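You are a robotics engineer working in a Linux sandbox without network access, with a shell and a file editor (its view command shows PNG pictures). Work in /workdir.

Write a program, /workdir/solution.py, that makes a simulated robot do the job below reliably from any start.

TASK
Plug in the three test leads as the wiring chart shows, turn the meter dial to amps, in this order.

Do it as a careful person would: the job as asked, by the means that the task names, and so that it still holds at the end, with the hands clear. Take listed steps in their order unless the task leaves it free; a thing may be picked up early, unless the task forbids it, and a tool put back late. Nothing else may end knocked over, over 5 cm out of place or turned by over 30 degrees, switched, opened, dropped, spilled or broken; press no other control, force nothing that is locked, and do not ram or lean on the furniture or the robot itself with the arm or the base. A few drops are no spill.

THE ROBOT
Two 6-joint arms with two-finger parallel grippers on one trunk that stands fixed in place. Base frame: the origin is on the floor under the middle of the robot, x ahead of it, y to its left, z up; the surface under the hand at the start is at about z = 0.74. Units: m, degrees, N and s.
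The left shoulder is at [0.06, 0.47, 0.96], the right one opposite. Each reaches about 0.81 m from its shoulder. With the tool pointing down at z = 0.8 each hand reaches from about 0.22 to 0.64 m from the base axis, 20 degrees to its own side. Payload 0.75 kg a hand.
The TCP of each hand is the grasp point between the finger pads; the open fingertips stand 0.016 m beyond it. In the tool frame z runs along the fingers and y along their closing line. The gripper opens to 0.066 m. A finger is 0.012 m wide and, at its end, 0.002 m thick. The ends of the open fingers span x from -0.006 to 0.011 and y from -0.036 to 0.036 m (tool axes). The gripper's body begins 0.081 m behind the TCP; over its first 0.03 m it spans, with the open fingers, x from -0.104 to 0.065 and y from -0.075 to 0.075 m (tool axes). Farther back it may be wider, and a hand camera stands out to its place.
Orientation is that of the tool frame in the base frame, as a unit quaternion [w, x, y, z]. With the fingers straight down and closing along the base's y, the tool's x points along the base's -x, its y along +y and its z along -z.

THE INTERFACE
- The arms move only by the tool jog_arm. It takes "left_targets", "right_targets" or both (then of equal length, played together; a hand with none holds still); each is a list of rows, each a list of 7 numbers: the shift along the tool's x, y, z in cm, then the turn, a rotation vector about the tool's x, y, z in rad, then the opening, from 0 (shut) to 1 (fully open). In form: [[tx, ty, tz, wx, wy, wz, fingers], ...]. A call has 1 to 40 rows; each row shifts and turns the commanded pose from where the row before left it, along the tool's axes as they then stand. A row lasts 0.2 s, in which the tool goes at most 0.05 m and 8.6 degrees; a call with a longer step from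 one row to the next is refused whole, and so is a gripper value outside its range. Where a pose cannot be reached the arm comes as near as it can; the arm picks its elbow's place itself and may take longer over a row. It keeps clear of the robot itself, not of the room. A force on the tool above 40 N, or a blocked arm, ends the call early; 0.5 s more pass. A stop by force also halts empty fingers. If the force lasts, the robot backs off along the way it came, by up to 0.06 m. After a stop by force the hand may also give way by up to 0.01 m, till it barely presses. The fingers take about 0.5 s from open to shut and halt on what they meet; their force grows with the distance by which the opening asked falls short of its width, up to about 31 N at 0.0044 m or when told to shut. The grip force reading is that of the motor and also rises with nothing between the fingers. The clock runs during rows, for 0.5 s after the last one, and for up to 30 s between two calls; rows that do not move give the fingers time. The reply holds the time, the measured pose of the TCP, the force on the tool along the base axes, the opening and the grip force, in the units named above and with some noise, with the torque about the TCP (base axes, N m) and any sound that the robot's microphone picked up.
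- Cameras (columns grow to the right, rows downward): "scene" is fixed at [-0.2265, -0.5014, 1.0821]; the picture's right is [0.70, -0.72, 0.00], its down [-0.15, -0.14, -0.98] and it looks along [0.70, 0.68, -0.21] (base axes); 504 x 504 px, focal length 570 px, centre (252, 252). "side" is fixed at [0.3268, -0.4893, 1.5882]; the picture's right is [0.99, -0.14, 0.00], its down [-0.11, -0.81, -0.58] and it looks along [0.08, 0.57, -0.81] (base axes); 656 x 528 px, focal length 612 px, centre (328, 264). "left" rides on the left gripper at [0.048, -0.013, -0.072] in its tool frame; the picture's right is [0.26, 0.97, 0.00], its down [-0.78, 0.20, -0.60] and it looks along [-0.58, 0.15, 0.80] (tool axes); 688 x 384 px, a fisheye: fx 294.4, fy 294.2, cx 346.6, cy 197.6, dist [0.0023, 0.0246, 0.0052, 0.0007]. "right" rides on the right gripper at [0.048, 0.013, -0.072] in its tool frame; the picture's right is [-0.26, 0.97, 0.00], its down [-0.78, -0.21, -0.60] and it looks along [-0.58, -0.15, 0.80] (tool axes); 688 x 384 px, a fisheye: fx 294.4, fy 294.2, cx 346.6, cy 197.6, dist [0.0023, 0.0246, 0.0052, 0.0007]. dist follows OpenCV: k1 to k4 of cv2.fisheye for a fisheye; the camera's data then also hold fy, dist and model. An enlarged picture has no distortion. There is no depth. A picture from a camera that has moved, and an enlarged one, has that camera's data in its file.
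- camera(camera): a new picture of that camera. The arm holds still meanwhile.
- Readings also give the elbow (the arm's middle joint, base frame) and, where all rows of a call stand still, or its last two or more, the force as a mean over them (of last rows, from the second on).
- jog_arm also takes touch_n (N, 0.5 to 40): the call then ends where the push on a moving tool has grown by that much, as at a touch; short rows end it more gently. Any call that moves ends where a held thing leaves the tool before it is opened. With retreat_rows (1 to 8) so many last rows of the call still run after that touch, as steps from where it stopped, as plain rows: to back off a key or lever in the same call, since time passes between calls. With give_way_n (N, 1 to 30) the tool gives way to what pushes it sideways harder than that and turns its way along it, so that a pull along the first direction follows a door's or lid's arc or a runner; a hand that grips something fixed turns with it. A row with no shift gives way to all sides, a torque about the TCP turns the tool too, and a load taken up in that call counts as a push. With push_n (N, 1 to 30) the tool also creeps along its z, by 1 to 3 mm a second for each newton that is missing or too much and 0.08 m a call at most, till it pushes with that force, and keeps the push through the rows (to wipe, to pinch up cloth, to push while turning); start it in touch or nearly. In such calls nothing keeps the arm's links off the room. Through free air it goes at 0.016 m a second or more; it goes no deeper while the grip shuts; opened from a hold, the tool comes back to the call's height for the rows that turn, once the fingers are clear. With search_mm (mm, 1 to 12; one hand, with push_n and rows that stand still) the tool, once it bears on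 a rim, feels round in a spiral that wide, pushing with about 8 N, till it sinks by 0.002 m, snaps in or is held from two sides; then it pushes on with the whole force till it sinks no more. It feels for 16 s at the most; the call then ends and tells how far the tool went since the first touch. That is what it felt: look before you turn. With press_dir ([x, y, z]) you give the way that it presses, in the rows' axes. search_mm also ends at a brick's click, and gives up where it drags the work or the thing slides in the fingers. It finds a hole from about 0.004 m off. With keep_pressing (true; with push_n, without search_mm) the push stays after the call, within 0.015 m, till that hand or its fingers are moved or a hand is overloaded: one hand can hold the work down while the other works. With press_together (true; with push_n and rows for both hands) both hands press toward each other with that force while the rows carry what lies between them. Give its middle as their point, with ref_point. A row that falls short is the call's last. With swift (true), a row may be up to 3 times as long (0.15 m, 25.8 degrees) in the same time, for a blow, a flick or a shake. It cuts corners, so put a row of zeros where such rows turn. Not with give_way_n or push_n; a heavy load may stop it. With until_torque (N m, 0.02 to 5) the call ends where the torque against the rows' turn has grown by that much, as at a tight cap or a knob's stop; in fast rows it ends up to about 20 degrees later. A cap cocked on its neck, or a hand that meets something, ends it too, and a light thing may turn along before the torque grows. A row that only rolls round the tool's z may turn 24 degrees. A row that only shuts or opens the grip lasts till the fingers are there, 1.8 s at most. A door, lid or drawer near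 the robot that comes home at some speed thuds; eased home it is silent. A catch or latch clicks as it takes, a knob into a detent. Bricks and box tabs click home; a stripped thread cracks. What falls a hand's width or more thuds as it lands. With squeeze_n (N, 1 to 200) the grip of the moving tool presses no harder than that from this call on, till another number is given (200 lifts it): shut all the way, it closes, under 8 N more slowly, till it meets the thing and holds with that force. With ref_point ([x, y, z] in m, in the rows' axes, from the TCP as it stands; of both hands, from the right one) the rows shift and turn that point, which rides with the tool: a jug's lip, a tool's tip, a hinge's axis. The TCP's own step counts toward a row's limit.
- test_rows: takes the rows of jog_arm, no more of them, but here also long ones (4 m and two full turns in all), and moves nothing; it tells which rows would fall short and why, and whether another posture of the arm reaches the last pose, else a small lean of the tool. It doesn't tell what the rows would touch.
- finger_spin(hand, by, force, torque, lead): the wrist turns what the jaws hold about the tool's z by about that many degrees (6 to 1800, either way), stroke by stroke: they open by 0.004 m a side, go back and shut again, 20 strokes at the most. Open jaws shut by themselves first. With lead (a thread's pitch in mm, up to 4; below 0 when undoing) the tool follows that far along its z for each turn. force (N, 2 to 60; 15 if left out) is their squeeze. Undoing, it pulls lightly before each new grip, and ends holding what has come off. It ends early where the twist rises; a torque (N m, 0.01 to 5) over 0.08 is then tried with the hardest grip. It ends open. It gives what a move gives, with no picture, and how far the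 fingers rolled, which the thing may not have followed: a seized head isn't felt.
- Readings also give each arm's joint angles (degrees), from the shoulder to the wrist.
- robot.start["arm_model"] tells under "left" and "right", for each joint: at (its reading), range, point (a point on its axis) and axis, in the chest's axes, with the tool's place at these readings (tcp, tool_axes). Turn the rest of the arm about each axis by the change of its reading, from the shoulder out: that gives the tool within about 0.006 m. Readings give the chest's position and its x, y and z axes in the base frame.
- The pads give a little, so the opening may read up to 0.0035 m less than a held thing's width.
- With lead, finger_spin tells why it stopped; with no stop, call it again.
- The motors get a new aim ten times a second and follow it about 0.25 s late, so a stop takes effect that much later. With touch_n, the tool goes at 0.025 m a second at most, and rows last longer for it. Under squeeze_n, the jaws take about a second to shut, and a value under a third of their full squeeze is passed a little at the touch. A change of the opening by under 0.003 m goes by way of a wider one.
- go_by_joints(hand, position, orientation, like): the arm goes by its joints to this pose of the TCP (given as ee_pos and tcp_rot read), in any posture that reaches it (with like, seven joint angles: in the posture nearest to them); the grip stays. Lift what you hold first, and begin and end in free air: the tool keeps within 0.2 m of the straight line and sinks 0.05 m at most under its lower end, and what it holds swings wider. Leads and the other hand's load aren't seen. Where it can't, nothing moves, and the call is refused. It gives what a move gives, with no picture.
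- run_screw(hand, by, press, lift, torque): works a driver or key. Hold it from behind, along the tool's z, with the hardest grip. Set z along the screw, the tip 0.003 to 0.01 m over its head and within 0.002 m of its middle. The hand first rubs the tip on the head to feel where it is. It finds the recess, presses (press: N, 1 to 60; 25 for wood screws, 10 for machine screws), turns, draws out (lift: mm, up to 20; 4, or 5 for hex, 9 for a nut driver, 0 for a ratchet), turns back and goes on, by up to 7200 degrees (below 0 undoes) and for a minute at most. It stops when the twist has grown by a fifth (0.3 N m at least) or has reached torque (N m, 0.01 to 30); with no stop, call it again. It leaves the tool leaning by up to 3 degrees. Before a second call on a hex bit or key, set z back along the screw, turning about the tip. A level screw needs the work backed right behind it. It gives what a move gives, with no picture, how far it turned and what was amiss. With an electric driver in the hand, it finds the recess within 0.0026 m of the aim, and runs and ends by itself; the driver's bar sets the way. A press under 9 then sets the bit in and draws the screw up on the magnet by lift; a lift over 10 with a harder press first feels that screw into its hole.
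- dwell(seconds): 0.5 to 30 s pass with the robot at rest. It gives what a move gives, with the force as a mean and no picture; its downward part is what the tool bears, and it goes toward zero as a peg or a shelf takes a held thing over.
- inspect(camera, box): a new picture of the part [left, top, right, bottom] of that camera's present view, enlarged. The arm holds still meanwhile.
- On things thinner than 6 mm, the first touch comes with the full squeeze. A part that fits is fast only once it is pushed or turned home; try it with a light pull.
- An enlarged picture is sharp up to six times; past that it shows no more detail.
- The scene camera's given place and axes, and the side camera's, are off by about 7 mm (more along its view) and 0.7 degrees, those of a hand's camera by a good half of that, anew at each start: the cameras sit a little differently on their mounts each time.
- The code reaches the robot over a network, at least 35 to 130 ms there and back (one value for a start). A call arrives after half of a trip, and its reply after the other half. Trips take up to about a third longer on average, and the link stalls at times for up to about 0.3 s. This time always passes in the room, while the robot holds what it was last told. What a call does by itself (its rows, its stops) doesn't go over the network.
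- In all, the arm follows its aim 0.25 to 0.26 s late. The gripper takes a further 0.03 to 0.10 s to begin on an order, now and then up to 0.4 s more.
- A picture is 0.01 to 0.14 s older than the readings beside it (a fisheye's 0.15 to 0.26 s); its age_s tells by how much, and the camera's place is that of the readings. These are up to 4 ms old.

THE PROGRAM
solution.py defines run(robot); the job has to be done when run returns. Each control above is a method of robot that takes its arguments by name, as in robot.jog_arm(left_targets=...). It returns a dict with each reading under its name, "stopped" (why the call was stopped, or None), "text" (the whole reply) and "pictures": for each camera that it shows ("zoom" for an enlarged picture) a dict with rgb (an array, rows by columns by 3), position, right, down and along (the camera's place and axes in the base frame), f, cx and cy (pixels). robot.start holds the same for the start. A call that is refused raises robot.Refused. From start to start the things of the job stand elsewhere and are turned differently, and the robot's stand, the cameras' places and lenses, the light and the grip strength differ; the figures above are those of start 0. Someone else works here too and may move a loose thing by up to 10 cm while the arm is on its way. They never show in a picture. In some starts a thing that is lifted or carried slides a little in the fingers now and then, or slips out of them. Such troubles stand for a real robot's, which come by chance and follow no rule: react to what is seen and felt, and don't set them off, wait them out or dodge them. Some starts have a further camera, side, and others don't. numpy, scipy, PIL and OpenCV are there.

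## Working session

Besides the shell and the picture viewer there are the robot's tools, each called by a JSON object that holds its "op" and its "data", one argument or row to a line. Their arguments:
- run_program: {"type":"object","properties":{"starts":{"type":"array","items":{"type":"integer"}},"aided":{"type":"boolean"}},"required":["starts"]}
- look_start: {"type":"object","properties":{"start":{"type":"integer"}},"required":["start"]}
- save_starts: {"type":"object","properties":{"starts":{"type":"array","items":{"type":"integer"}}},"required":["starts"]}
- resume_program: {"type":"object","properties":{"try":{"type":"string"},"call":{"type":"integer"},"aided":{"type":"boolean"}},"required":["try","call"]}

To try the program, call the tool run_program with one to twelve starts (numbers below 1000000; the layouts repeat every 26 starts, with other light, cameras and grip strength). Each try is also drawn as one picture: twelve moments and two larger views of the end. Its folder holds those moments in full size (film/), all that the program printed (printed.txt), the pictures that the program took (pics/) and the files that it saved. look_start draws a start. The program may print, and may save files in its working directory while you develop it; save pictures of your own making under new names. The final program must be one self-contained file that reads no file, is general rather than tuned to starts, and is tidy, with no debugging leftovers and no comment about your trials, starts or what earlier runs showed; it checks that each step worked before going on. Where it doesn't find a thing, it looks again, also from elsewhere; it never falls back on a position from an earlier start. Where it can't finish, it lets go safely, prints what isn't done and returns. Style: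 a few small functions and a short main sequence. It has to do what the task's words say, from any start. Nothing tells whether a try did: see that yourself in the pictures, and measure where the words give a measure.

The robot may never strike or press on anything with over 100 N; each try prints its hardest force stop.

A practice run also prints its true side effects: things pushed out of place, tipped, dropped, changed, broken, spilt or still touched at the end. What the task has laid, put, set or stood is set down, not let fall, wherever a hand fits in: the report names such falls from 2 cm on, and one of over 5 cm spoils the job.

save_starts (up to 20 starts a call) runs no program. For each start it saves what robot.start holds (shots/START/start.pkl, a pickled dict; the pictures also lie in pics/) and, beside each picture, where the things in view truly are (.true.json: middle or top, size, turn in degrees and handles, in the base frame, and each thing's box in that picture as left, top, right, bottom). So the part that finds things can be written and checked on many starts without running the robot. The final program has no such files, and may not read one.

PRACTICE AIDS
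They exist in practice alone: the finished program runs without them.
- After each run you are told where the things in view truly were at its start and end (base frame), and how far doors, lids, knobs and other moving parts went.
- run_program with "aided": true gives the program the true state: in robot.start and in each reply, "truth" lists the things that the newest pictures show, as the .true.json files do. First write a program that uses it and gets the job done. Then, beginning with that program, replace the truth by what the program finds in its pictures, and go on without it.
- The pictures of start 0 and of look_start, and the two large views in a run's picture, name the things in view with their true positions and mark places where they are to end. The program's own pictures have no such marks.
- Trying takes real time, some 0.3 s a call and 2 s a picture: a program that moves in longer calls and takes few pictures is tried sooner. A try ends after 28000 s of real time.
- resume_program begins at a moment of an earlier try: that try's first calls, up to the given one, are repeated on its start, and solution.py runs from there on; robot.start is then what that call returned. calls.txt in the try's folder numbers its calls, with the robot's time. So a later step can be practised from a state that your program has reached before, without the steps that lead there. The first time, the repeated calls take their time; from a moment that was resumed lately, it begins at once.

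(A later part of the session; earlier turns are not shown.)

```bash
cd /workdir && sed -n 1,420p solution.py
```

```text
"""Plug in the three test leads as the wiring chart shows, then turn the meter's dial to amps.

Lengths are in mm and angles in degrees. A pose is a 4 x 4 matrix in the base frame.
"""
import collections
import contextlib
import itertools

import cv2
import numpy as np
from numpy.linalg import inv, norm
from scipy.spatial.transform import Rotation

# The wiring chart: each lead's sockets, the left one first.
WIRING = {"black": (("supply", "-"), ("jig", "-")),
          "yellow": (("jig", "+"), ("meter", "COM")),
          "red": (("supply", "+"), ("meter", "A"))}
AMPS = 135  # the dial's last mark, clockwise from OFF

# ---------------------------------------------------------------- geometry


def shift(x=0.0, y=0.0, z=0.0):
    pose = np.eye(4)
    pose[:3, 3] = x, y, z
    return pose


def turn(x=0.0, y=0.0, z=0.0):
    """The pose that turns by this rotation vector."""
    pose = np.eye(4)
    pose[:3, :3] = cv2.Rodrigues(np.radians([x, y, z]))[0]
    return pose


def place(pose):
    return pose[:3, 3]


def tilted(pose, rotation):
    """The pose turned on the spot."""
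    pose = pose.copy()
    pose[:3, :3] = rotation @ pose[:3, :3]
    return pose


def raised(pose, height):
    return shift(z=max(0, height - pose[2, 3])) @ pose


def distance(first, second):
    return norm(place(first) - place(second))


def carry(pose, points):
    return np.asarray(points, float) @ pose[:3, :3].T + pose[:3, 3]


def rotation_vector(pose):
    return Rotation.from_matrix(pose[:3, :3]).as_rotvec(degrees=True)


def heading(vector):
    return np.degrees(np.arctan2(vector[1], vector[0]))


def grid(*ranges):
    return np.array(list(itertools.product(*ranges)), float)


def discounted(value, noise):
    """A measured value, drawn towards zero where it is no greater than the noise."""
    return value ** 3 / (value ** 2 + noise ** 2)


class Trouble(Exception):
    """A step didn't work."""


# ---------------------------------------------------------------- the arms

UPPER_ARM, FOREARM, HAND, ELBOW_BEND = 305.8, 300.0, 199.8, 11.23
LONGEST_SPAN = 590.0  # from shoulder to wrist; a straighter arm takes its own friction for a load
JOINT_RANGE = np.array([[-60, -100, 20, -173, 6, -173], [120, 68.5, 175, 173, 124, 173]])
JOINT_RESERVE = np.array([5, 5, 20, 14, 10, 14])
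FRICTION_LAG = np.array([[-0.15, -1.5, -0.4, -0.3, -0.3, -0.3], [0.15, 0.7, 0.4, 0.3, 0.3, 0.3]])
LAG_SPREAD = np.array([0.5, 1.4, 0.8, 0.15, 0.25, 0.15])
REVERSAL_DOUBT = np.array([0.06, 0.44, 0.16, 0.3, 0.15, 0.2])
SOFTNESS = np.array([0.33, 0.22, 0.2, 0.35, 0.35, 0.35])  # degrees that a joint yields for each N m
FULL_OPENING = 66.0


class Arm:
    """One arm, commanded joint by joint so that each joint's friction can be allowed for."""

    def __init__(self, robot, side):
        self.robot, self.side = robot, side
        self.sign = 1 if side == "right" else -1
        self.shoulder = np.array([60.0, -470.0 * self.sign, 960.0])
        self.lag = FRICTION_LAG.copy()  # command minus joint, while it moves backwards and forwards
        self.way = np.zeros(6)  # the way in which each joint moved last
        self.sag = np.zeros(6)  # any further lag that the joints show in free air
        self.tilt = np.eye(3)  # the hand's true attitude against its reading
        self.adrift = False  # whether the arm's aim may differ from the command kept here
        self.stops = 0  # how often it has stopped early since it last moved freely
        self.snapped = False  # whether a plug was heard to snap home
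        self.read(robot.start)
        self.command, self.opening = self.joints, self.width

    def forward(self, joints, as_read=False):
        waist, shoulder, elbow, twist, pitch, roll = joints
        pose = (shift(*self.shoulder) @ turn(z=self.sign * waist) @ turn(y=shoulder + ELBOW_BEND)
                @ shift(z=UPPER_ARM) @ turn(y=elbow - ELBOW_BEND - 90) @ shift(x=FOREARM)
                @ turn(x=self.sign * twist) @ turn(y=pitch + 90) @ turn(z=self.sign * roll) @ shift(z=HAND))
        return pose if as_read else tilted(pose, self.tilt)

    def inverse(self, pose, longest=UPPER_ARM + FOREARM - 0.01):
        pose = tilted(pose, self.tilt.T)
        wrist = place(pose) - HAND * pose[:3, 2] - self.shoulder
        span = np.clip(norm(wrist), 50, longest)
        rise = np.degrees(np.arcsin(wrist[2] / norm(wrist)))
        upper, fore = (np.degrees(np.arccos((a * a + span * span - b * b) / (2 * a * span)))
                       for a, b in ((UPPER_ARM, FOREARM), (FOREARM, UPPER_ARM)))
        shoulder = 90 - rise - upper - ELBOW_BEND
        hand = turn(y=rise - fore) @ turn(z=-heading(wrist)) @ pose
        return np.array([self.sign * heading(wrist), shoulder, fore - rise + 90 - shoulder,
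                         self.sign * heading([-hand[2, 2], hand[1, 2]]),
                         np.degrees(np.arccos(np.clip(hand[0, 2], -1, 1))),
                         self.sign * heading([-hand[0, 0], hand[0, 1]])])

    def jacobian(self, joints, held=np.eye(4)):
        """Shift and turn of a held frame for one degree of each joint."""
        pose = self.forward(joints) @ held
        moved = [self.forward(joints + change) @ held for change in np.eye(6) * 0.01]
        spins = [(other[:3, :3] @ pose[:3, :3].T)[[2, 0, 1], [1, 2, 0]] for other in moved]
        return np.c_[[place(other) - place(pose) for other in moved], np.degrees(spins)].T / 0.01

    def slack(self, pose):
        """How far the joints stay from their limits at this pose; below zero if it is out of easy reach."""
        joints = self.inverse(pose)
        return (np.minimum(joints - JOINT_RANGE[0], JOINT_RANGE[1] - joints) - JOINT_RESERVE).min()

    def turns_short_way(self, start, goal):
        halfway = self.forward((self.inverse(start) + self.inverse(goal)) / 2)
        return halfway[:, 1] @ (start + goal)[:, 1] > 0

    def level(self, seen, true):
        """Learn the hand's tilt from a known direction; returns the correction for what was seen."""
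        fix = turn(*np.degrees(np.cross(seen, true) / norm(seen) / norm(true)))
        fix = shift(*place(self.pose)) @ fix @ shift(*-place(self.pose))
        self.tilt, self.pose = fix[:3, :3] @ self.tilt, fix @ self.pose
        return fix

    def reset_tilt(self, tilt=np.eye(3)):
        self.tilt, self.pose = tilt, tilted(self.pose, tilt @ self.tilt.T)

    def read(self, reply):
        attitude = Rotation.from_quat(np.roll(reply[self.side + "_tcp_rot"], -1)).as_matrix()
        self.pose = tilted(shift(*np.multiply(reply[self.side + "_ee_pos"], 1000)), self.tilt @ attitude)
        self.joints = self.inverse(self.pose)
        self.force = np.array(reply[self.side + "_wrist_force"])
        self.width = reply[self.side + "_width"] * 1000
        self.snapped |= "snap" in reply["text"]

    def play(self, commands, rest=1):
        """Send joint commands as rows, with some rows of rest after them."""
        path = [self.command]
        for command in commands:
            jump = inv(self.forward(path[-1])) @ self.forward(command)
            count = int(max(norm(place(jump)) / 42, norm(rotation_vector(jump)) / 7.5, norm(command - path[-1]) / 15)) + 1
            path += list(np.linspace(path[-1], command, count + 1)[1:])
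        path = path[1:] + path[-1:] * rest
        while path:
            poses = [self.forward(joints, as_read=True) for joints in [self.command] + path[:40]]
            rows = [[*place(step) / 10, *np.radians(rotation_vector(step)), min(self.opening / FULL_OPENING, 1)]
                    for step in inv(poses[:-1]) @ poses[1:]]
            reply = self.robot.jog_arm(**{self.side + "_targets": np.array(rows).tolist()})
            self.read(reply)
            self.command, done = path[len(rows) - 1], len(rows)
            if self.opening > 0 and "left the tool" in (reply["stopped"] or ""):  # Open fingers merely brushed something.
                self.command, done = self.joints, np.argmin(norm(path[:40] - self.joints, axis=1))
            elif reply["stopped"] or "out of reach" in reply["text"]:
                self.command, self.way = self.joints, np.zeros(6)
                self.adrift |= not reply["stopped"]
                self.stops += 1
                raise Trouble(f"the {self.side} arm stopped early")
            path = path[done:]

    def rebase(self):
        """Give the arm its present pose as an absolute aim, since rows only ever add to the last aim."""
        self.relax()
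        pose = self.forward(self.joints, as_read=True)
        with contextlib.suppress(self.robot.Refused):
            reply = self.robot.go_by_joints(hand=self.side, position=(place(pose) / 1000).tolist(),
                                            orientation=np.roll(Rotation.from_matrix(pose[:3, :3]).as_quat(), 1).tolist())
            self.command, self.adrift = self.joints, False
            self.read(reply)

    def grip(self, opening):
        self.opening = opening
        self.play([])

    def relax(self):
        """Stop pressing on whatever the hand touches."""
        self.way = np.zeros(6)
        self.play([self.joints + self.lag.mean(0)], rest=0)

    def lead(self):
        """By how much the commands must lead the joints to keep them moving their present way."""
        return np.where(self.way == 0, self.lag.mean(0), np.where(self.way < 0, *self.lag))

    def line(self, start, goal, step=30):
        """Joints along a straight path of the fingers, while the wrist's joints turn evenly."""
        first, last = (np.clip(self.inverse(pose, LONGEST_SPAN), *JOINT_RANGE) for pose in (start, goal))
        start, goal = place(self.forward(first)), place(self.forward(last))
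        count = int(max(norm(goal - start) / step, norm(last - first) / 7)) + 2
        path = np.linspace(first, last, count)[1:]
        for joints, point in zip(path, np.linspace(start, goal, count)[1:]):
            slope = self.jacobian(joints)[:3, :3]
            for _ in range(6):
                change = 0.6 * np.linalg.solve(slope.T @ slope + 0.3 * np.eye(3), slope.T @ (point - place(self.forward(joints))))
                if joints[2] + change[2] > min(first[2], last[2], 45) - 2:
                    joints[:3] += change
        return path

    def move(self, *goals, step=30):
        """Go through these poses in straight lines, in free air."""
        commands, before = [], self.joints
        for start, goal in zip([self.pose, *goals], goals):
            for joints in self.line(start, goal, step):
                self.way = np.where(abs(joints - before) > 0.1, np.sign(joints - before), self.way)
                commands.append(joints + self.lead())
                before = joints
        self.play(commands)
        lag = np.clip(self.command - self.joints, FRICTION_LAG - LAG_SPREAD, FRICTION_LAG + LAG_SPREAD)
        self.lag = np.where([self.way < 0, self.way > 0], lag, self.lag)
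        self.tare()

    def nudge(self, held, goal, axis):
        """Bring a held frame close to the goal, most of all across the axis, reversing few joints."""
        pose = self.pose @ held
        weight = np.eye(6) * 0.5
        weight[:3, :3] = 2 * np.eye(3) - 1.3 * np.outer(axis, axis)
        miss = weight @ np.r_[place(goal) - place(pose), rotation_vector(goal @ inv(pose))]
        slope = weight @ self.jacobian(self.joints, held)
        doubt = (REVERSAL_DOUBT * norm(slope, axis=0)) ** 2
        choices = [np.linalg.solve(part.T @ part + 0.15 * np.eye(6), part.T @ miss)
                   for part in slope * grid(*[(0, 1)] * 6)[:, None]]
        change = min(choices, key=lambda c: norm(slope @ c - miss) ** 2 + doubt @ (c * self.way < 0))
        turning = (change != 0) & (np.sign(change) != self.way)
        lead = self.lead()
        self.way = np.where(turning, np.sign(change), self.way)
        self.play([self.command + self.lead() - lead + change], rest=0)

    def tare(self):
        self.sag = self.command - self.lead() - self.joints

    def strain(self, held):
        """How far the commanded place of a held frame lies beyond where it has got to."""
        return place(self.forward(self.command - self.lead() - self.sag) @ held) - place(self.pose @ held)

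    def press(self, held, goal, force):
        """Keep a held frame at the goal, bearing with this force along its x axis."""
        torques = np.degrees(self.jacobian(self.joints, held)[:3].T @ goal[:3, 0]) * force / 1000
        self.play([self.inverse(goal @ inv(held)) + self.lead() + self.sag + SOFTNESS * torques], rest=0)

# ---------------------------------------------------------------- what the things look like

GREEN, ORANGE, BRASS, WHITE = (75, 130, 100), (190, 90, 25), (170, 135, 60), (205, 200, 190)
GREY, LIGHT, DARK, BLUE = (62, 62, 64), (140, 145, 130), (35, 34, 32), (75, 90, 105)
COLOURS = {"black": (40, 40, 40), "yellow": (190, 155, 30), "red": (165, 40, 38)}
SOCKETS = {"supply": {"-": (-30, 38), "GND": (0, 38), "+": (30, 38)},
           "jig": {"-": (-20, -42), "+": (20, -42)},
           "meter": {"A": (-26, -68), "COM": (0, -68), "V": (26, -68)}}
CIRCLE = np.array([turn(z=angle)[:3, 0] for angle in range(0, 360, 10)])
BALL = np.vstack([carry(turn(x=angle), CIRCLE[::3]) for angle in range(0, 180, 30)])


def tones(rgb):
    """Brightness and two hues, on a scale on which shadows and colour casts are mere offsets."""
    return cv2.transform(np.log(np.float32(rgb) + 6), np.float32([[0.17, 0.17, 0.17], [1, -1, 0], [0, 0.6, -0.6]]))


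def muted(rgb):
    """Tones in which a red lead doesn't outshine what lies beside it."""
    return np.minimum(tones(rgb), np.float32([np.inf, 0.2, np.inf]))


def hues(rgb):
    """Colour without brightness, in which a shiny thing shows only by its outline."""
    return cv2.transform(np.float32(rgb), np.float32([[0, 0, 0], [1, -1, 0], [0, 0.5, -0.5]]) / 150)


def whiteness(rgb):
    """Brightness in which the coloured leads are dark."""
    return tones(np.repeat(np.min(rgb, axis=2, keepdims=True), 3, axis=2))


def colour_masks(rgb):
    _, redness, yellowness = cv2.split(tones(rgb))
    return {"black": (abs(redness) < 0.18) & (yellowness < 0.15), "yellow": (abs(redness - 0.15) < 0.25) & (yellowness > 0.22),
            "red": (redness > 0.35) & (yellowness < 0.22)}


def patch(colour, left, right, bottom, top, heights=(0,)):
    return [(colour, grid((left, right), (bottom, top), heights))]


def disc(colour, x, y, radius, z=0):
    return [(colour, CIRCLE * radius + (x, y, z))]


def cross(colour, x, y):
    return patch(colour, x - 3.8, x + 3.8, y - 0.8, y + 0.8) + patch(colour, x - 0.8, x + 0.8, y - 3.8, y + 3.8)


def sockets(device, colours, line):
    return [part for centre, colour in zip(SOCKETS[device].values(), colours)
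            for paint, radius in ((line, 8.55), (colour, 8.15), (line, 3.25), (DARK, 2.7))
            for part in disc(paint, *centre, radius)]


def cone(*rings):
    return np.vstack([carry(shift(x) @ turn(y=90), CIRCLE * radius) for x, radius in rings])


def rounded(corners, radius):
    return (corners[:, None] + BALL * radius).reshape(-1, 3)


# A look is the colour behind a thing, the part of its x-y plane that is compared, its convex parts, and in what palette.
Look = collections.namedtuple("Look", "ground window parts palette", defaults=[tones])
FACES = {
    "supply": Look(GREEN, (-54, 54, 0, 138),
                   patch(LIGHT, -50.5, 50.5, 2, 135) + patch(DARK, -43.7, 43.7, 76, 117)
                   + patch(BLUE, -42.5, 42.5, 123.5, 129.5) + disc(DARK, -24, 63.7, 6.2) + disc(DARK, 24, 63.7, 6.2)
                   + patch(DARK, -33.5, -26.6, 22.5, 25.7) + cross(DARK, 30, 21.8)
                   + sockets("supply", (DARK, (35, 110, 50), COLOURS["red"]), (100, 105, 100))),
    "jig": Look(GREEN, (-52, 52, -58, 62),
                patch(GREY, -47.5, 47.5, -59, 59, (0, -30)) + patch((20, 80, 30), -31, 31, -8, 37, (2,))
                + patch(LIGHT, -28, -1, 10, 33, (4,)) + patch(BRASS, -42, 42, -5, 3, (4, 8))
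                + patch(LIGHT, -37, 37, 49, 55.4) + patch(WHITE, -40.7, -33.8, -40.8, -37.5) + cross(WHITE, 36.9, -41.4)
                + sockets("jig", (DARK, COLOURS["red"]), LIGHT)),
    "meter": Look(GREEN, (-50, 50, -90, 92),
                  patch(ORANGE, -47, 47, -91, 91, (-4, -36)) + patch(GREY, -41, 41, -85, 85)
                  + patch(LIGHT, -32.8, 32.8, 39.1, 71.3) + patch(LIGHT, -32.5, -1, 74.8, 81)
                  + sockets("meter", (COLOURS["red"], DARK, COLOURS["red"]), LIGHT)),
}
PIN = (165, 150, 125), cone((15, 1.9), (28.8, 1.9), (30.6, 1), (31, 0.3))
PLUGS = {name: Look(GREEN, (-37, 38, -13, 13),
                    [PIN, (colour, cone((-45, 1.8), (-27, 1.8))), (colour, cone((-27.3, 2.8), (-15, 4.5))),
                     (colour, rounded(grid((-13, 13), (-4, 4), (-4, 4)), 2))], tones if name == "red" else muted)
         for name, colour in COLOURS.items()}
LEADS = {name: look._replace(window=(-20, 20, -9, 9), parts=[(COLOURS[name], cone((-30, 1.8), (30, 1.8)))])
         for name, look in PLUGS.items()}
DIAL = Look(DARK, (-19, 19, -12, 12), patch(WHITE, 5, 18, -1.5, 1.5), whiteness)
SOCKET_ROWS = {"supply": (-46, 46, 14, 74), "jig": (-46, 46, -56, -28), "meter": (-46, 46, -89, -56)}


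def fingertips(opening):
    """The look of the fingers, from the middle between their ends."""
    half = opening / 2
    finger = np.vstack([grid((-5, 5), (half, half + 1.5), [0]), grid((-15, 15), (half, half + 11.5), [-40])])
    return Look(GREEN, (-20, 12, -half - 14, half + 14), [(DARK, finger), (DARK, finger * (1, -1, 1))])


# ---------------------------------------------------------------- seeing


def blur(image, sigma):
    return cv2.GaussianBlur(image, (0, 0), sigma)


def texture(tone):
    """A picture's edges, all brought to the same contrast."""
    band = blur(tone, 1.0) - blur(tone, 3.5)
    return band / np.sqrt(blur(np.einsum("ijk,ijk->ij", band, band), 5) + 0.03 ** 2)[..., None]


def thick(mask, width):
    """The parts of a mask that are at least this wide."""
    return cv2.morphologyEx(cv2.medianBlur(np.uint8(mask), 5), cv2.MORPH_OPEN, cv2.getStructuringElement(cv2.MORPH_ELLIPSE, (width, width)))


def best_fit(fits):
    return max(fits, key=lambda fit: fit[0])


class View:
    """An enlarged picture, in which things are found by comparing it with drawings of them."""

    def __init__(self, picture):
        self.rgb = np.ascontiguousarray(picture["rgb"])
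        self.pose = shift(*np.multiply(picture["position"], 1000))
        self.pose[:3, :3] = np.transpose([picture[axis] for axis in ("right", "down", "along")])
        self.lens = np.array([[picture["f"], 0, picture["cx"]], [0, picture["f"], picture["cy"]], [0, 0, 1]])
        self.whole = np.ones(self.rgb.shape[:2], np.uint8)
        self.softened = [self.rgb] + [blur(self.rgb, 0.8 * 2 ** level) for level in range(4)]

    def unwarp(self, pose, window, cell):
        """What is seen in a window of the pose's x-y plane, and which cells are in the picture."""
        left, right, bottom, top = window
        seen = inv(self.pose) @ pose
        warp = self.lens @ seen[:3, [0, 1, 3]] @ [[cell, 0, left], [0, cell, bottom], [0, 0, 1]]
        level = int(np.clip(np.log2(cell * self.lens[0, 0] / norm(place(seen))) - 0.3, 0, 4))
        size = int((right - left) / cell), int((top - bottom) / cell)
        flags = cv2.WARP_INVERSE_MAP | cv2.INTER_LINEAR
        image = cv2.warpPerspective(self.softened[level], warp, size, flags=flags, borderMode=cv2.BORDER_REPLICATE)
        inside = cv2.warpPerspective(self.whole, warp, size, flags=flags)
        return image, cv2.erode(inside, np.ones((5, 5), np.uint8))

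    def flatten(self, look, pose, cell):
        image, inside = self.unwarp(pose, look.window, cell)
        return texture(look.palette(image)) * inside[..., None], inside

    def draw(self, look, pose, cell):
        """The texture that flatten would give if the thing stood at this pose."""
        left, right, bottom, top = look.window
        size = int((right - left) / cell), int((top - bottom) / cell)
        eye = place(inv(pose) @ self.pose)
```

```bash
cd /workdir && sed -n 420,830p solution.py
```

```text
        eye = place(inv(pose) @ self.pose)
        image = np.full((size[1] * 6, size[0] * 6, 3), look.ground, np.uint8)
        for colour, points in look.parts:
            flat = eye[:2] + (points - eye)[:, :2] * eye[2] / (eye[2] - points[:, 2:])
            corners = ((flat - (left, bottom)) / cell * 6 + 2.5) * 16
            cv2.fillConvexPoly(image, cv2.convexHull(np.int32(corners)), colour, shift=4)
        return texture(look.palette(cv2.resize(image, size, interpolation=cv2.INTER_AREA)))

    def search(self, look, guesses, reach, cell, count=1):
        """The best few places for the thing, with each guess slid about in its own x-y plane."""
        hits, steps = [], int(reach / cell)
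        wider = look._replace(window=np.add(look.window, np.array([-1, 1, -1, 1]) * steps * cell))
        for guess in guesses:
            drawing = self.draw(look, guess, cell)
            match = cv2.matchTemplate(self.flatten(wider, guess, cell)[0], drawing, cv2.TM_CCORR) / norm(drawing) ** 2
            for _ in range(count):
                _, score, _, spot = cv2.minMaxLoc(match)
                hits.append((score, guess @ shift(*(np.array(spot) - steps) * cell)))
                cv2.circle(match, spot, 12, -1, -1)
        best = []
        for score, pose in sorted(hits, key=lambda hit: -hit[0]):
            if len(best) < count and all(distance(pose, other) > 20 for other in best):
                best.append(pose)
        return best

    def align(self, look, guess, cells, doubt=(20, 20, 20, 5, 5, 10)):
        """Refine a pose from coarse cells to fine ones; returns how well it fits (up to 1) and the pose."""
        pose, stiffness = guess, 3 / np.square(doubt)
        for cell in cells:
            for step in range(9):
                if step % 3 == 0:
                    drawing = self.draw(look, pose, cell)
                    energy = np.einsum("ijk,ijk->ij", drawing, drawing)
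                    rows, columns = np.nonzero(blur(energy, 1.5) > 0.1)
                    points = np.c_[columns * cell + look.window[0], rows * cell + look.window[2], 0 * rows]
                    rays = points - place(inv(pose) @ self.pose)
                    along_y, along_x = (slope[rows, columns] / cell for slope in np.gradient(drawing, axis=(0, 1)))
                    along_z = -(along_x * rays[:, :1] + along_y * rays[:, 1:2]) / rays[:, 2:]
                    slides = np.stack([along_x, along_y, along_z], -1)
                    slopes = np.concatenate([slides, np.radians(np.cross(points[:, None], slides))], -1).reshape(-1, 6)
                image, inside = self.flatten(look, pose, cell)
                both, own = (blur(np.einsum("ijk,ijk->ij", image, other), 3) for other in (drawing, image))
                likeness = np.clip(both / np.sqrt((own + 0.05) * (blur(energy, 3) + 0.05)), 0, 1)
                weighted = slopes.T * np.repeat((likeness ** 4 * inside)[rows, columns], 3)
                drift = inv(guess) @ pose
                pull = stiffness * np.r_[place(drift), rotation_vector(drift)]
                change = np.linalg.solve(weighted @ slopes + np.diag(stiffness),
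                                         weighted @ (drawing - image)[rows, columns].ravel() - pull)
                pose = pose @ shift(*change[:3]) @ turn(*change[3:])
        return (likeness * energy).sum() / (energy * (0.5 + 0.5 * inside)).sum(), pose

    def ground(self, height):
        """Where the middle of the picture meets this height."""
        ray = self.pose[:3, :3] @ inv(self.lens) @ [self.rgb.shape[1] / 2, self.rgb.shape[0] / 2, 1]
        return place(self.pose) + ray * (height - self.pose[2, 3]) / ray[2]

    def apart(self, first, second):
        """How far one pose lies beside the line of sight to another."""
        rays = [place(pose) - place(self.pose) for pose in (first, second)]
        return norm(np.cross(*rays)) / norm(rays[1])

    def colour(self, pose):
        """The name of the colour that a plug at this pose has."""
        pixels = carry(inv(self.pose) @ pose, grid(range(-10, 11, 2), (-2, 0, 2), [5])) @ self.lens.T
        columns, rows = np.int32(np.clip(pixels[:, :2] / pixels[:, 2:], 0, np.subtract(self.rgb.shape[1::-1], 1))).T
        masks = colour_masks([self.softened[1][rows, columns]])
        return max(masks, key=lambda name: masks[name].sum())

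    def off_mat(self, pose, window, cell):
        """For a window of the table: which cells have each lead's colour, and in which the green mat doesn't show."""
        image, inside = self.unwarp(pose, window, cell)
        mat = np.median(self.rgb[::32, ::32], axis=(0, 1), keepdims=True)
        dark = image.max(2) < 0.5 * mat.max()
        _, redness, yellowness = cv2.split(tones(image))
        return dict(colour_masks(image), black=dark), dark | (redness > -0.2) | (yellowness < tones(mat)[..., 2] - 0.14) | (inside == 0)

    def clutter(self, plane, reach):
        """Boxes, as a pose and two corners, round the small things that stand about on the table."""
        _, _, sizes, _ = cv2.connectedComponentsWithStats(thick(self.off_mat(plane, (-reach, reach, -reach, reach), 1)[1], 23))
        for corner, size in zip(sizes[:, :2] - reach, sizes[:, 2:4]):
            if max(size) < 90 and max(*-corner, *corner + size) < reach:
                yield plane @ shift(*corner + size / 2), ((*-size / 2, 0), (*size / 2, 45))

    def strands(self, plane, window):
        """For each lead, a map of the table in which its unbroken stretches are numbered."""
        masks, covered = self.off_mat(plane, window, 0.5)
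        clear = cv2.distanceTransform(1 - thick(covered, 60), cv2.DIST_L2, 5) > 30
        for colour, mask in masks.items():
            _, numbers, sizes, _ = cv2.connectedComponentsWithStats(np.uint8(blur(np.float32(mask & clear), 2) > 0.6))
            yield colour, numbers * (sizes[:, cv2.CC_STAT_HEIGHT] > 50)[numbers]

    def spots(self, colour, plane, reach):
        """The middles of those patches of this colour in a plane that have about the size of a plug."""
        image, inside = self.unwarp(plane, (-reach, reach, -reach, reach), 1)
        cores = cv2.distanceTransform(colour_masks(image)[colour] * inside, cv2.DIST_L2, 5) > 4
        _, _, sizes, middles = cv2.connectedComponentsWithStats(np.uint8(cores))
        return [plane @ shift(*middle - reach) for size, middle in zip(sizes[:, -1], middles) if 40 < size < 500]


# ---------------------------------------------------------------- the bench, and how to reach things on it

TABLE = 740.0
UP = np.array([0.0, 0.0, 1.0])
BODIES = {"supply": ((-52, 0, -180), (52, 140, 0)), "jig": ((-48, -60, -30), (48, 60, 2)),
          "meter": ((-47, -91, -36), (47, 91, 2))}
STAND = ((-500, -420, 0), (183, 420, 835))
DIAL_TOP = shift(0, -12, 17)
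PIN_TIP, PIN_LENGTH = shift(31), 16
HAND_POINTS = np.vstack(
    [grid((-x, x), (-y, y), [z]) for x, y, z in ((6, 11, 14), (11, 16, 0), (16, 20, -15), (21, 27, -30), (28, 37, -52))]
    + [grid((-20, 5, 30), range(-75, 76, 15), (-78, -103)), grid((40, 64), (-26, -9, 9, 26), (-73, -100)),
       grid((-108, -75, -45), (-21, 21), (-98, -130)), grid((-35, 35), (-35, 35), (-150, -200, -240))])
HAND_MARGINS = 0.06 * norm(HAND_POINTS - (0, 0, 14), axis=1)

Plug = collections.namedtuple("Plug", "score colour pose")
Hold = collections.namedtuple("Hold", "lean side yaw back")


def grasp(lean, side=0, yaw=0, back=0, pitch=0):
    """The tool's pose on a plug whose pin points along x, with the fingertips down on the table.

    The tool leans over the cable, so that its camera sees the pin. A plug with a pitch rests on its pin's tip.
    """
    depth = max(0, 0.65 * pitch - 4) / np.cos(np.radians(lean - pitch)) - 10 - abs(lean - pitch) / 12
    return shift(-5 - back - pitch / 8) @ turn(z=yaw) @ turn(x=side) @ turn(y=-lean) @ turn(x=180) @ shift(z=depth)


def pitch_of(plug):
    return np.degrees(np.arcsin(-plug[2, 0]))


def unrolled(plug):
    return shift(*place(plug)) @ turn(z=heading(plug[:, 0])) @ turn(y=pitch_of(plug))


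def squared(hold):
    """The yaw that is left of a hold once the jaws have turned the plug square to themselves."""
    return 180 * round(hold.yaw / 180)


def above(tool, height):
    """The tool drawn back from a lying plug, which stays in sight between the fingers."""
    back = np.array([max(tool[2, 0], 0.15), 0, tool[2, 2]])
    return tool @ shift(*back * height / norm(back))


def facing(mouth, pin):
    """The tool drawn back from a socket, so that its camera sees the socket beyond the pin."""
    return mouth @ inv(pin) @ shift(*place(pin) - (44, 0, 85))


def gap(tool, pose, corners):
    """How far the hand stays from a box at this pose; below zero if it reaches into it."""
    points = carry(inv(pose) @ tool, HAND_POINTS)
    outside = np.maximum(corners[0] - points, points - corners[1])
    return np.min(norm(np.maximum(outside, 0), axis=1) + np.minimum(outside.max(1), 0) - HAND_MARGINS)


class Bench:
    """Where the devices and the loose plugs were last seen, and which sockets are filled."""

    def __init__(self):
        self.faces, self.plugs, self.filled = {}, [], set()
        self.unseen = set(FACES)  # the devices that have to be looked for
        self.order = tuple(WIRING)  # in which the leads are plugged in
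        self.tried = collections.Counter()  # the arms and holds tried since the last plug went in
        self.fumbles = 0  # the grips that have failed in a row
        self.view = None  # the last look at the table
        self.clutter = []  # boxes round the other things on it

    def socket(self, device, name, bearing=0):
        """The frame of a socket's mouth, with x into the hole and z towards the hand."""
        return self.faces[device] @ shift(*SOCKETS[device][name]) @ turn(z=bearing) @ turn(y=90)

    def note_loose_things(self, view, plugs):
        """Keep the clutter and the loose plugs that a look shows; returns these plugs."""
        clutter = [box for box in view.clutter(shift(*view.ground(TABLE)), 190) if all(distance(box[0], plug.pose) > 25 for plug in plugs)]
        plugs = [plug for plug in plugs if all(
            view.apart(plug.pose, self.socket(*socket) @ shift(-15)) > (35 if socket in WIRING[plug.colour] else 15)
            for socket in self.filled)]
        self.view = view
        self.clutter = clutter + [old for old in self.clutter if all(distance(new[0], old[0]) > 30 for new in clutter)]
        self.plugs = plugs + [old for old in self.plugs if not any(
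            new.colour == old.colour and distance(new.pose, old.pose) < 60 for new in plugs)]
        return plugs

    def room(self, tool):
        """How far the opened hand stays from the clutter."""
        return min((gap(tool, *box) - 14 for box in self.clutter), default=np.inf)

    def clearance(self, tool):
        boxes = [(np.eye(4), STAND)] + [(face, BODIES[device]) for device, face in self.faces.items()]
        boxes += [(self.socket(*socket), ((-65, -2, -2), (0, 2, 2))) for socket in self.filled]
        return min(carry(tool, HAND_POINTS[HAND_POINTS[:, 2] < -60])[:, 2].min() - TABLE, *[gap(tool, *box) for box in boxes])

    def ease(self, arm, tool, *approach):
        """Above zero if the arm can work at this pose, and the higher the more room it has."""
        slack, wrist_bend = arm.slack(tool), arm.inverse(tool)[4]
        return slack if slack < 0 else min(15, 2 * slack, wrist_bend / 2 - 7, *map(self.clearance, (tool, *approach)))

    def staleness(self, arm, hold):
        """How often this hold, or one like it, has been tried in vain."""
        return sum(count for (side, other), count in self.tried.items() if side == arm.side and norm(np.subtract(other, hold)) < 12)

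    def picks(self, arms, plug, leans, sides, yaws, backs=(0,), least=0):
        """The arms and holds that can take a plug, each with its merit."""
        for arm, hold in itertools.product(arms, map(Hold._make, grid(leans, sides, yaws, backs))):
            tool = plug @ grasp(*hold)
            ease = min(self.ease(arm, tool, above(tool, 40), above(tool, 80)), self.room(tool))
            penalty = 0.6 * abs(hold.side) + 0.25 * abs(hold.yaw - squared(hold)) + 2.4 * hold.back ** 0.5 + 6 * self.staleness(arm, hold)
            if ease > least:
                yield min(ease, 2 * ease - 5) - penalty, arm, hold

    def best_bearing(self, arm, socket, hold):
        """From which side of a socket the hand works best; returns the merit and the bearing."""
        middle, span = (90, 30) if socket[0] == "supply" else (-90, 50)
        options = [(-np.inf, middle)]
        for offset in range(-span, span + 1, 10):
            mouth, pin = self.socket(*socket, middle + offset), inv(hold) @ PIN_TIP
            ease = min(self.ease(arm, mouth @ shift(PIN_LENGTH) @ inv(pin)), self.ease(arm, facing(mouth, pin)) + 5)
            if ease > 0:
                options.append((ease - 5 * abs(offset) / span, middle + offset))
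        return max(options)

    def good_enough(self, arms, socket):
        """The merit that a way of plugging in needs; it falls with each try."""
        best = max(self.best_bearing(arm, socket, grasp(40))[0] for arm in arms)
        return min(5, best - 3) - 2 * sum(self.tried.values())

    def plan_plugging(self, arms, plug, socket):
        """An arm and a hold with which the plug can be both picked up and pushed in, if there are any."""
        options, needed = [], self.good_enough(arms, socket)
        for arm, lean in itertools.product(arms, (40, 33, 26)):
            merit = self.best_bearing(arm, socket, grasp(lean))[0]
            if merit > needed:
                options += [(merit + 0.6 * lean + ease, arm, hold)
                            for ease, _, hold in self.picks([arm], plug, [lean], range(-14, 15, 7), range(-24, 25, 12), least=3)]
        return best_fit(options)[1:] if options else None

    def free_spots(self, plug, anchor, view):
        """Poses for a plug on the table with their costs: best where the mat is bare and the lead can swing round flat."""
        front = min(self.socket(device, name)[0, 3] for device in SOCKETS for name in SOCKETS[device])
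        right, left = self.faces["meter"][1, 3] - 90, self.faces["supply"][1, 3] + 100
        spots = []
        for x, y, swing in grid(np.arange(265, max(front - 60, 330), 25), np.arange(right, left, 25), range(-180, 180, 15)):
            spot = shift(x, y, TABLE + 6) @ turn(z=heading(plug[:, 0]) + swing)
            from_pivot = place(shift(150) @ inv(plug) @ spot)[:2]
            slack = np.interp(from_pivot[0], (50, 150), (1, 0.3))
            buckling = slack * abs(swing - heading(from_pivot)) / 5 + max(0, 110 - norm(from_pivot)) / 4
            if anchor is None or 110 < distance(spot, anchor) < 340:
                covered = min(15, 200 * view.off_mat(spot, (-40, 36, -22, 22), 2)[1].mean()) if view else 0
                spots.append((abs(distance(spot, plug) - 50) / 25 + buckling + covered, spot))
        return sorted(spots, key=lambda spot: spot[0])

    def plan_shifting(self, arms, plug, socket, anchor, view=None):
        """An arm, a hold and the tool's pose for laying a plug where it can be taken up properly."""
        able = [arm for arm in arms if self.best_bearing(arm, socket, grasp(40))[0] > self.good_enough(arms, socket)]
        handy = list(itertools.islice(((cost, spot) for cost, spot in self.free_spots(plug, anchor, view)
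                                       if any(arm.slack(spot @ grasp(40)) > 8 for arm in able)
                                       and min(self.clearance(spot @ grasp(40)), self.room(spot @ grasp(40))) > 20), 150))
        picks = [*self.picks(arms, plug, range(-26, 41, 11), range(-20, 21, 10), range(-30, 31, 15)),
                 *self.picks(arms, plug, range(-26, 20, 11), range(-20, 21, 10), range(150, 211, 15)),
                 *self.picks(arms, plug, range(-15, 30, 11), (-10, 0, 10), range(-40, 41, 20), backs=(45, 70, 95))]
        options = []
        for merit, arm, hold in sorted(picks, key=lambda pick: -pick[0])[:40]:
            for cost, spot in handy:
                tool = spot @ grasp(hold.lean, 0, squared(hold), hold.back)
                if self.ease(arm, tool) > 4 and arm.turns_short_way(plug @ grasp(*hold), tool):
                    options.append((merit - cost, arm, hold, tool))
                    break
        if not options:
            raise Trouble("a plug lies out of reach")
        return best_fit(options)[1:]


# ---------------------------------------------------------------- looking and getting about

WIDE, CLOSE = [186, 0, 506, 320], [216, 50, 476, 310]
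FINGERTIPS = shift(2.5, 0, 16)
INSIDE = 7  # a pin that is deeper than this has found the hole
PLUG_WIDTHS, LEAD_WIDTHS = (9, 13.5), (0.5, 5)  # as the shut fingers read them
FLAT = (20, 20, 20, 0.5, 0.5, 20)
LIKELY = {"black": 0.53, "yellow": 0.57, "red": 0.62}


class Hand(Arm):
    """An arm with its camera, at work on the bench."""

    def __init__(self, robot, side, bench):
        super().__init__(robot, side)
        self.bench, self.other = bench, None
        self.rest_pose = shift(260, -400 * self.sign, 1050) @ turn(y=180)
        self.mount, self.mount_score = None, 0.42
        self.looking_tilt = np.eye(3)  # the hand's tilt when it looks down at the bench
        self.load = None  # the plug in the fingers, as it lay, and the tool's pose as it was taken

    def see(self, box):
        view = View(self.robot.inspect(camera=self.side, box=box)["pictures"]["zoom"])
        view.pose = inv(self.forward(self.joints, as_read=True)) @ view.pose
        if self.mount is None:
            self.mount = view.pose
        if self.mount_score < 0.7 and self.width > 40:
            self.find_mount(view)
        view.pose = self.pose @ self.mount
        return view

    def find_mount(self, view):
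        """Work out where the camera truly sits, from where it sees the fingertips."""
        look = fingertips(self.width)
        guesses = [FINGERTIPS @ shift(-0.55 * z, 0, z) for z in range(-12, 13, 4)]
        score, tips = view.align(look, view.search(look, guesses, 14, 0.8)[0], (0.8, 0.3), (20, 20, 20, 0.05, 0.05, 0.5))
        if score > self.mount_score:
            self.mount, self.mount_score = FINGERTIPS @ inv(tips) @ view.pose, score

    def travel(self, goal, *onward):
        """Go to the goal, high enough to clear what stands on the way, with the other arm out of it."""
        if goal is not self.rest_pose:
            self.other.park()
        for height in max(self.pose[2, 3], goal[2, 3]) + np.arange(0, 200, 30):
            stops = [raised(self.pose, height), raised(goal, height)]
            if height > 990 or all(self.bench.clearance(self.forward(joints)) > 25 for joints in self.line(*stops)):
                break
        self.move(*[stop for stop, end in zip(stops, (self.pose, goal)) if distance(stop, end) > 1], goal, *onward)
        self.stops = 0

    def park(self):
        if distance(self.pose, self.rest_pose) > 30:
            self.travel(self.rest_pose)

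    def look_at(self, point, slant=0):
        """Look down at a point of the bench, and note the devices and the loose plugs that show."""
        self.reset_tilt()
        self.opening = FULL_OPENING
        target = shift(*point[:2], TABLE + 20) @ turn(z=0.7 * heading(point[:2] - self.shoulder[:2]))
        poses = [target @ turn(y=195 - tilt) @ shift(78, 20 * self.sign, -230)
                 for tilt in sorted(range(0, 66, 5), key=lambda tilt: abs(tilt - slant))]
        self.travel(max(poses, key=lambda pose: min(0, self.slack(pose), pose[0, 3] - 190)))
        self.reset_tilt(self.looking_tilt)
        view = self.see(WIDE)
        faces = sorted(((*find_face(view, device), device) for device in FACES), key=lambda found: -found[0])
        faces = {device: pose for score, pose, device in faces if score > (0.4 if device in self.bench.unseen else 0.5)}
        self.bench.unseen -= set(faces)
        self.bench.filled -= {(device, name) for device, name in self.bench.filled
                              if device in faces and hole_shows(view, faces[device], device, name)}
        fix = next((self.level(upright(device, pose), UP) for device, pose in faces.items()), np.eye(4))
        view.pose, self.looking_tilt = fix @ view.pose, self.tilt
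        self.bench.faces.update({device: standing(device, fix @ pose) for device, pose in faces.items()})
        plugs = self.bench.note_loose_things(view, find_plugs(view))
        self.reset_tilt()
        return plugs


def upright(device, face):
    return face[:3, 1 if device == "supply" else 2]


def standing(device, face):
    """The nearest pose in which the device stands flat on the table."""
    pose = shift(*place(face)[:2], TABLE) @ turn(z=heading(face[:, 0]))
    return pose @ (turn(x=90) if device == "supply" else shift(z=-BODIES[device][0][2]))


def find_face(view, device):
    if device == "supply":
        guesses = [shift(*view.ground(TABLE + 70)) @ turn(z=yaw) @ turn(x=90) @ shift(0, -70, depth)
                   for yaw in range(-150, -29, 15) for depth in range(-160, 161, 40)]
    else:
        guesses = [shift(*view.ground(TABLE - BODIES[device][0][2])) @ turn(z=yaw) for yaw in range(-160, -19, 5)]
    return view.align(FACES[device], view.search(FACES[device], guesses, 180, 3)[0], (3, 1.5, 0.8), (20, 20, 20, 10, 10, 10))


def hole_shows(view, face, device, name):
    x, y = SOCKETS[device][name]
    look = FACES[device]._replace(window=(x - 6, x + 6, y - 6, y + 6))
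    return view.align(look, face, [0.5], (1, 1, 0.1, 0.1, 0.1, 0.1))[0] > 0.55


def find_plugs(view):
    table = shift(*view.ground(TABLE + 6))
    reach, yaws = 0.7 * distance(view.pose, table), np.array([turn(z=yaw) for yaw in range(0, 360, 12)])
    fits, plugs = [], []
    for colour, look in PLUGS.items():
        guesses = view.search(look, table @ yaws, reach, 2, count=5)
        guesses += [view.search(look, spot @ yaws, 10, 2)[0] for spot in view.spots(colour, table, reach)]
        fits += [(*view.align(look, guess @ turn(z=flip), (1.5, 0.8), FLAT), colour)
                 for guess in guesses if view.colour(guess) == colour for flip in (0, 180)]
    for score, pose, colour in sorted(fits, key=lambda fit: -fit[0]):
        if score > LIKELY[colour] - 0.08 and all(view.apart(pose, plug.pose) > 9 for plug in plugs):
            plugs.append(Plug(score - LIKELY[colour], colour, pose))
    return plugs


def nearest(hands, point):
    return min(hands, key=lambda hand: norm(hand.shoulder[:2] - point[:2]))


def find_devices(hands, bench):
    """Look for each unseen device where it last stood, and then along the back of the bench."""
    for device, face in list(bench.faces.items()):
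        if device in bench.unseen:
            nearest(hands, place(face)).look_at(place(face), 25)
    for slant, x, y in grid((25, 40), (540, 620, 460), (190, 20, -170, -300, -60, 320)):
        if not bench.unseen:
            return
        nearest(hands, (x, y)).look_at(np.array([x, y]), int(slant))
    raise Trouble("a device wasn't found")


def order_leads(hands, bench):
    """Choose an order that winds no lead round another: one that lies on top first, else the one nearer the devices."""
    votes = collections.Counter()
```

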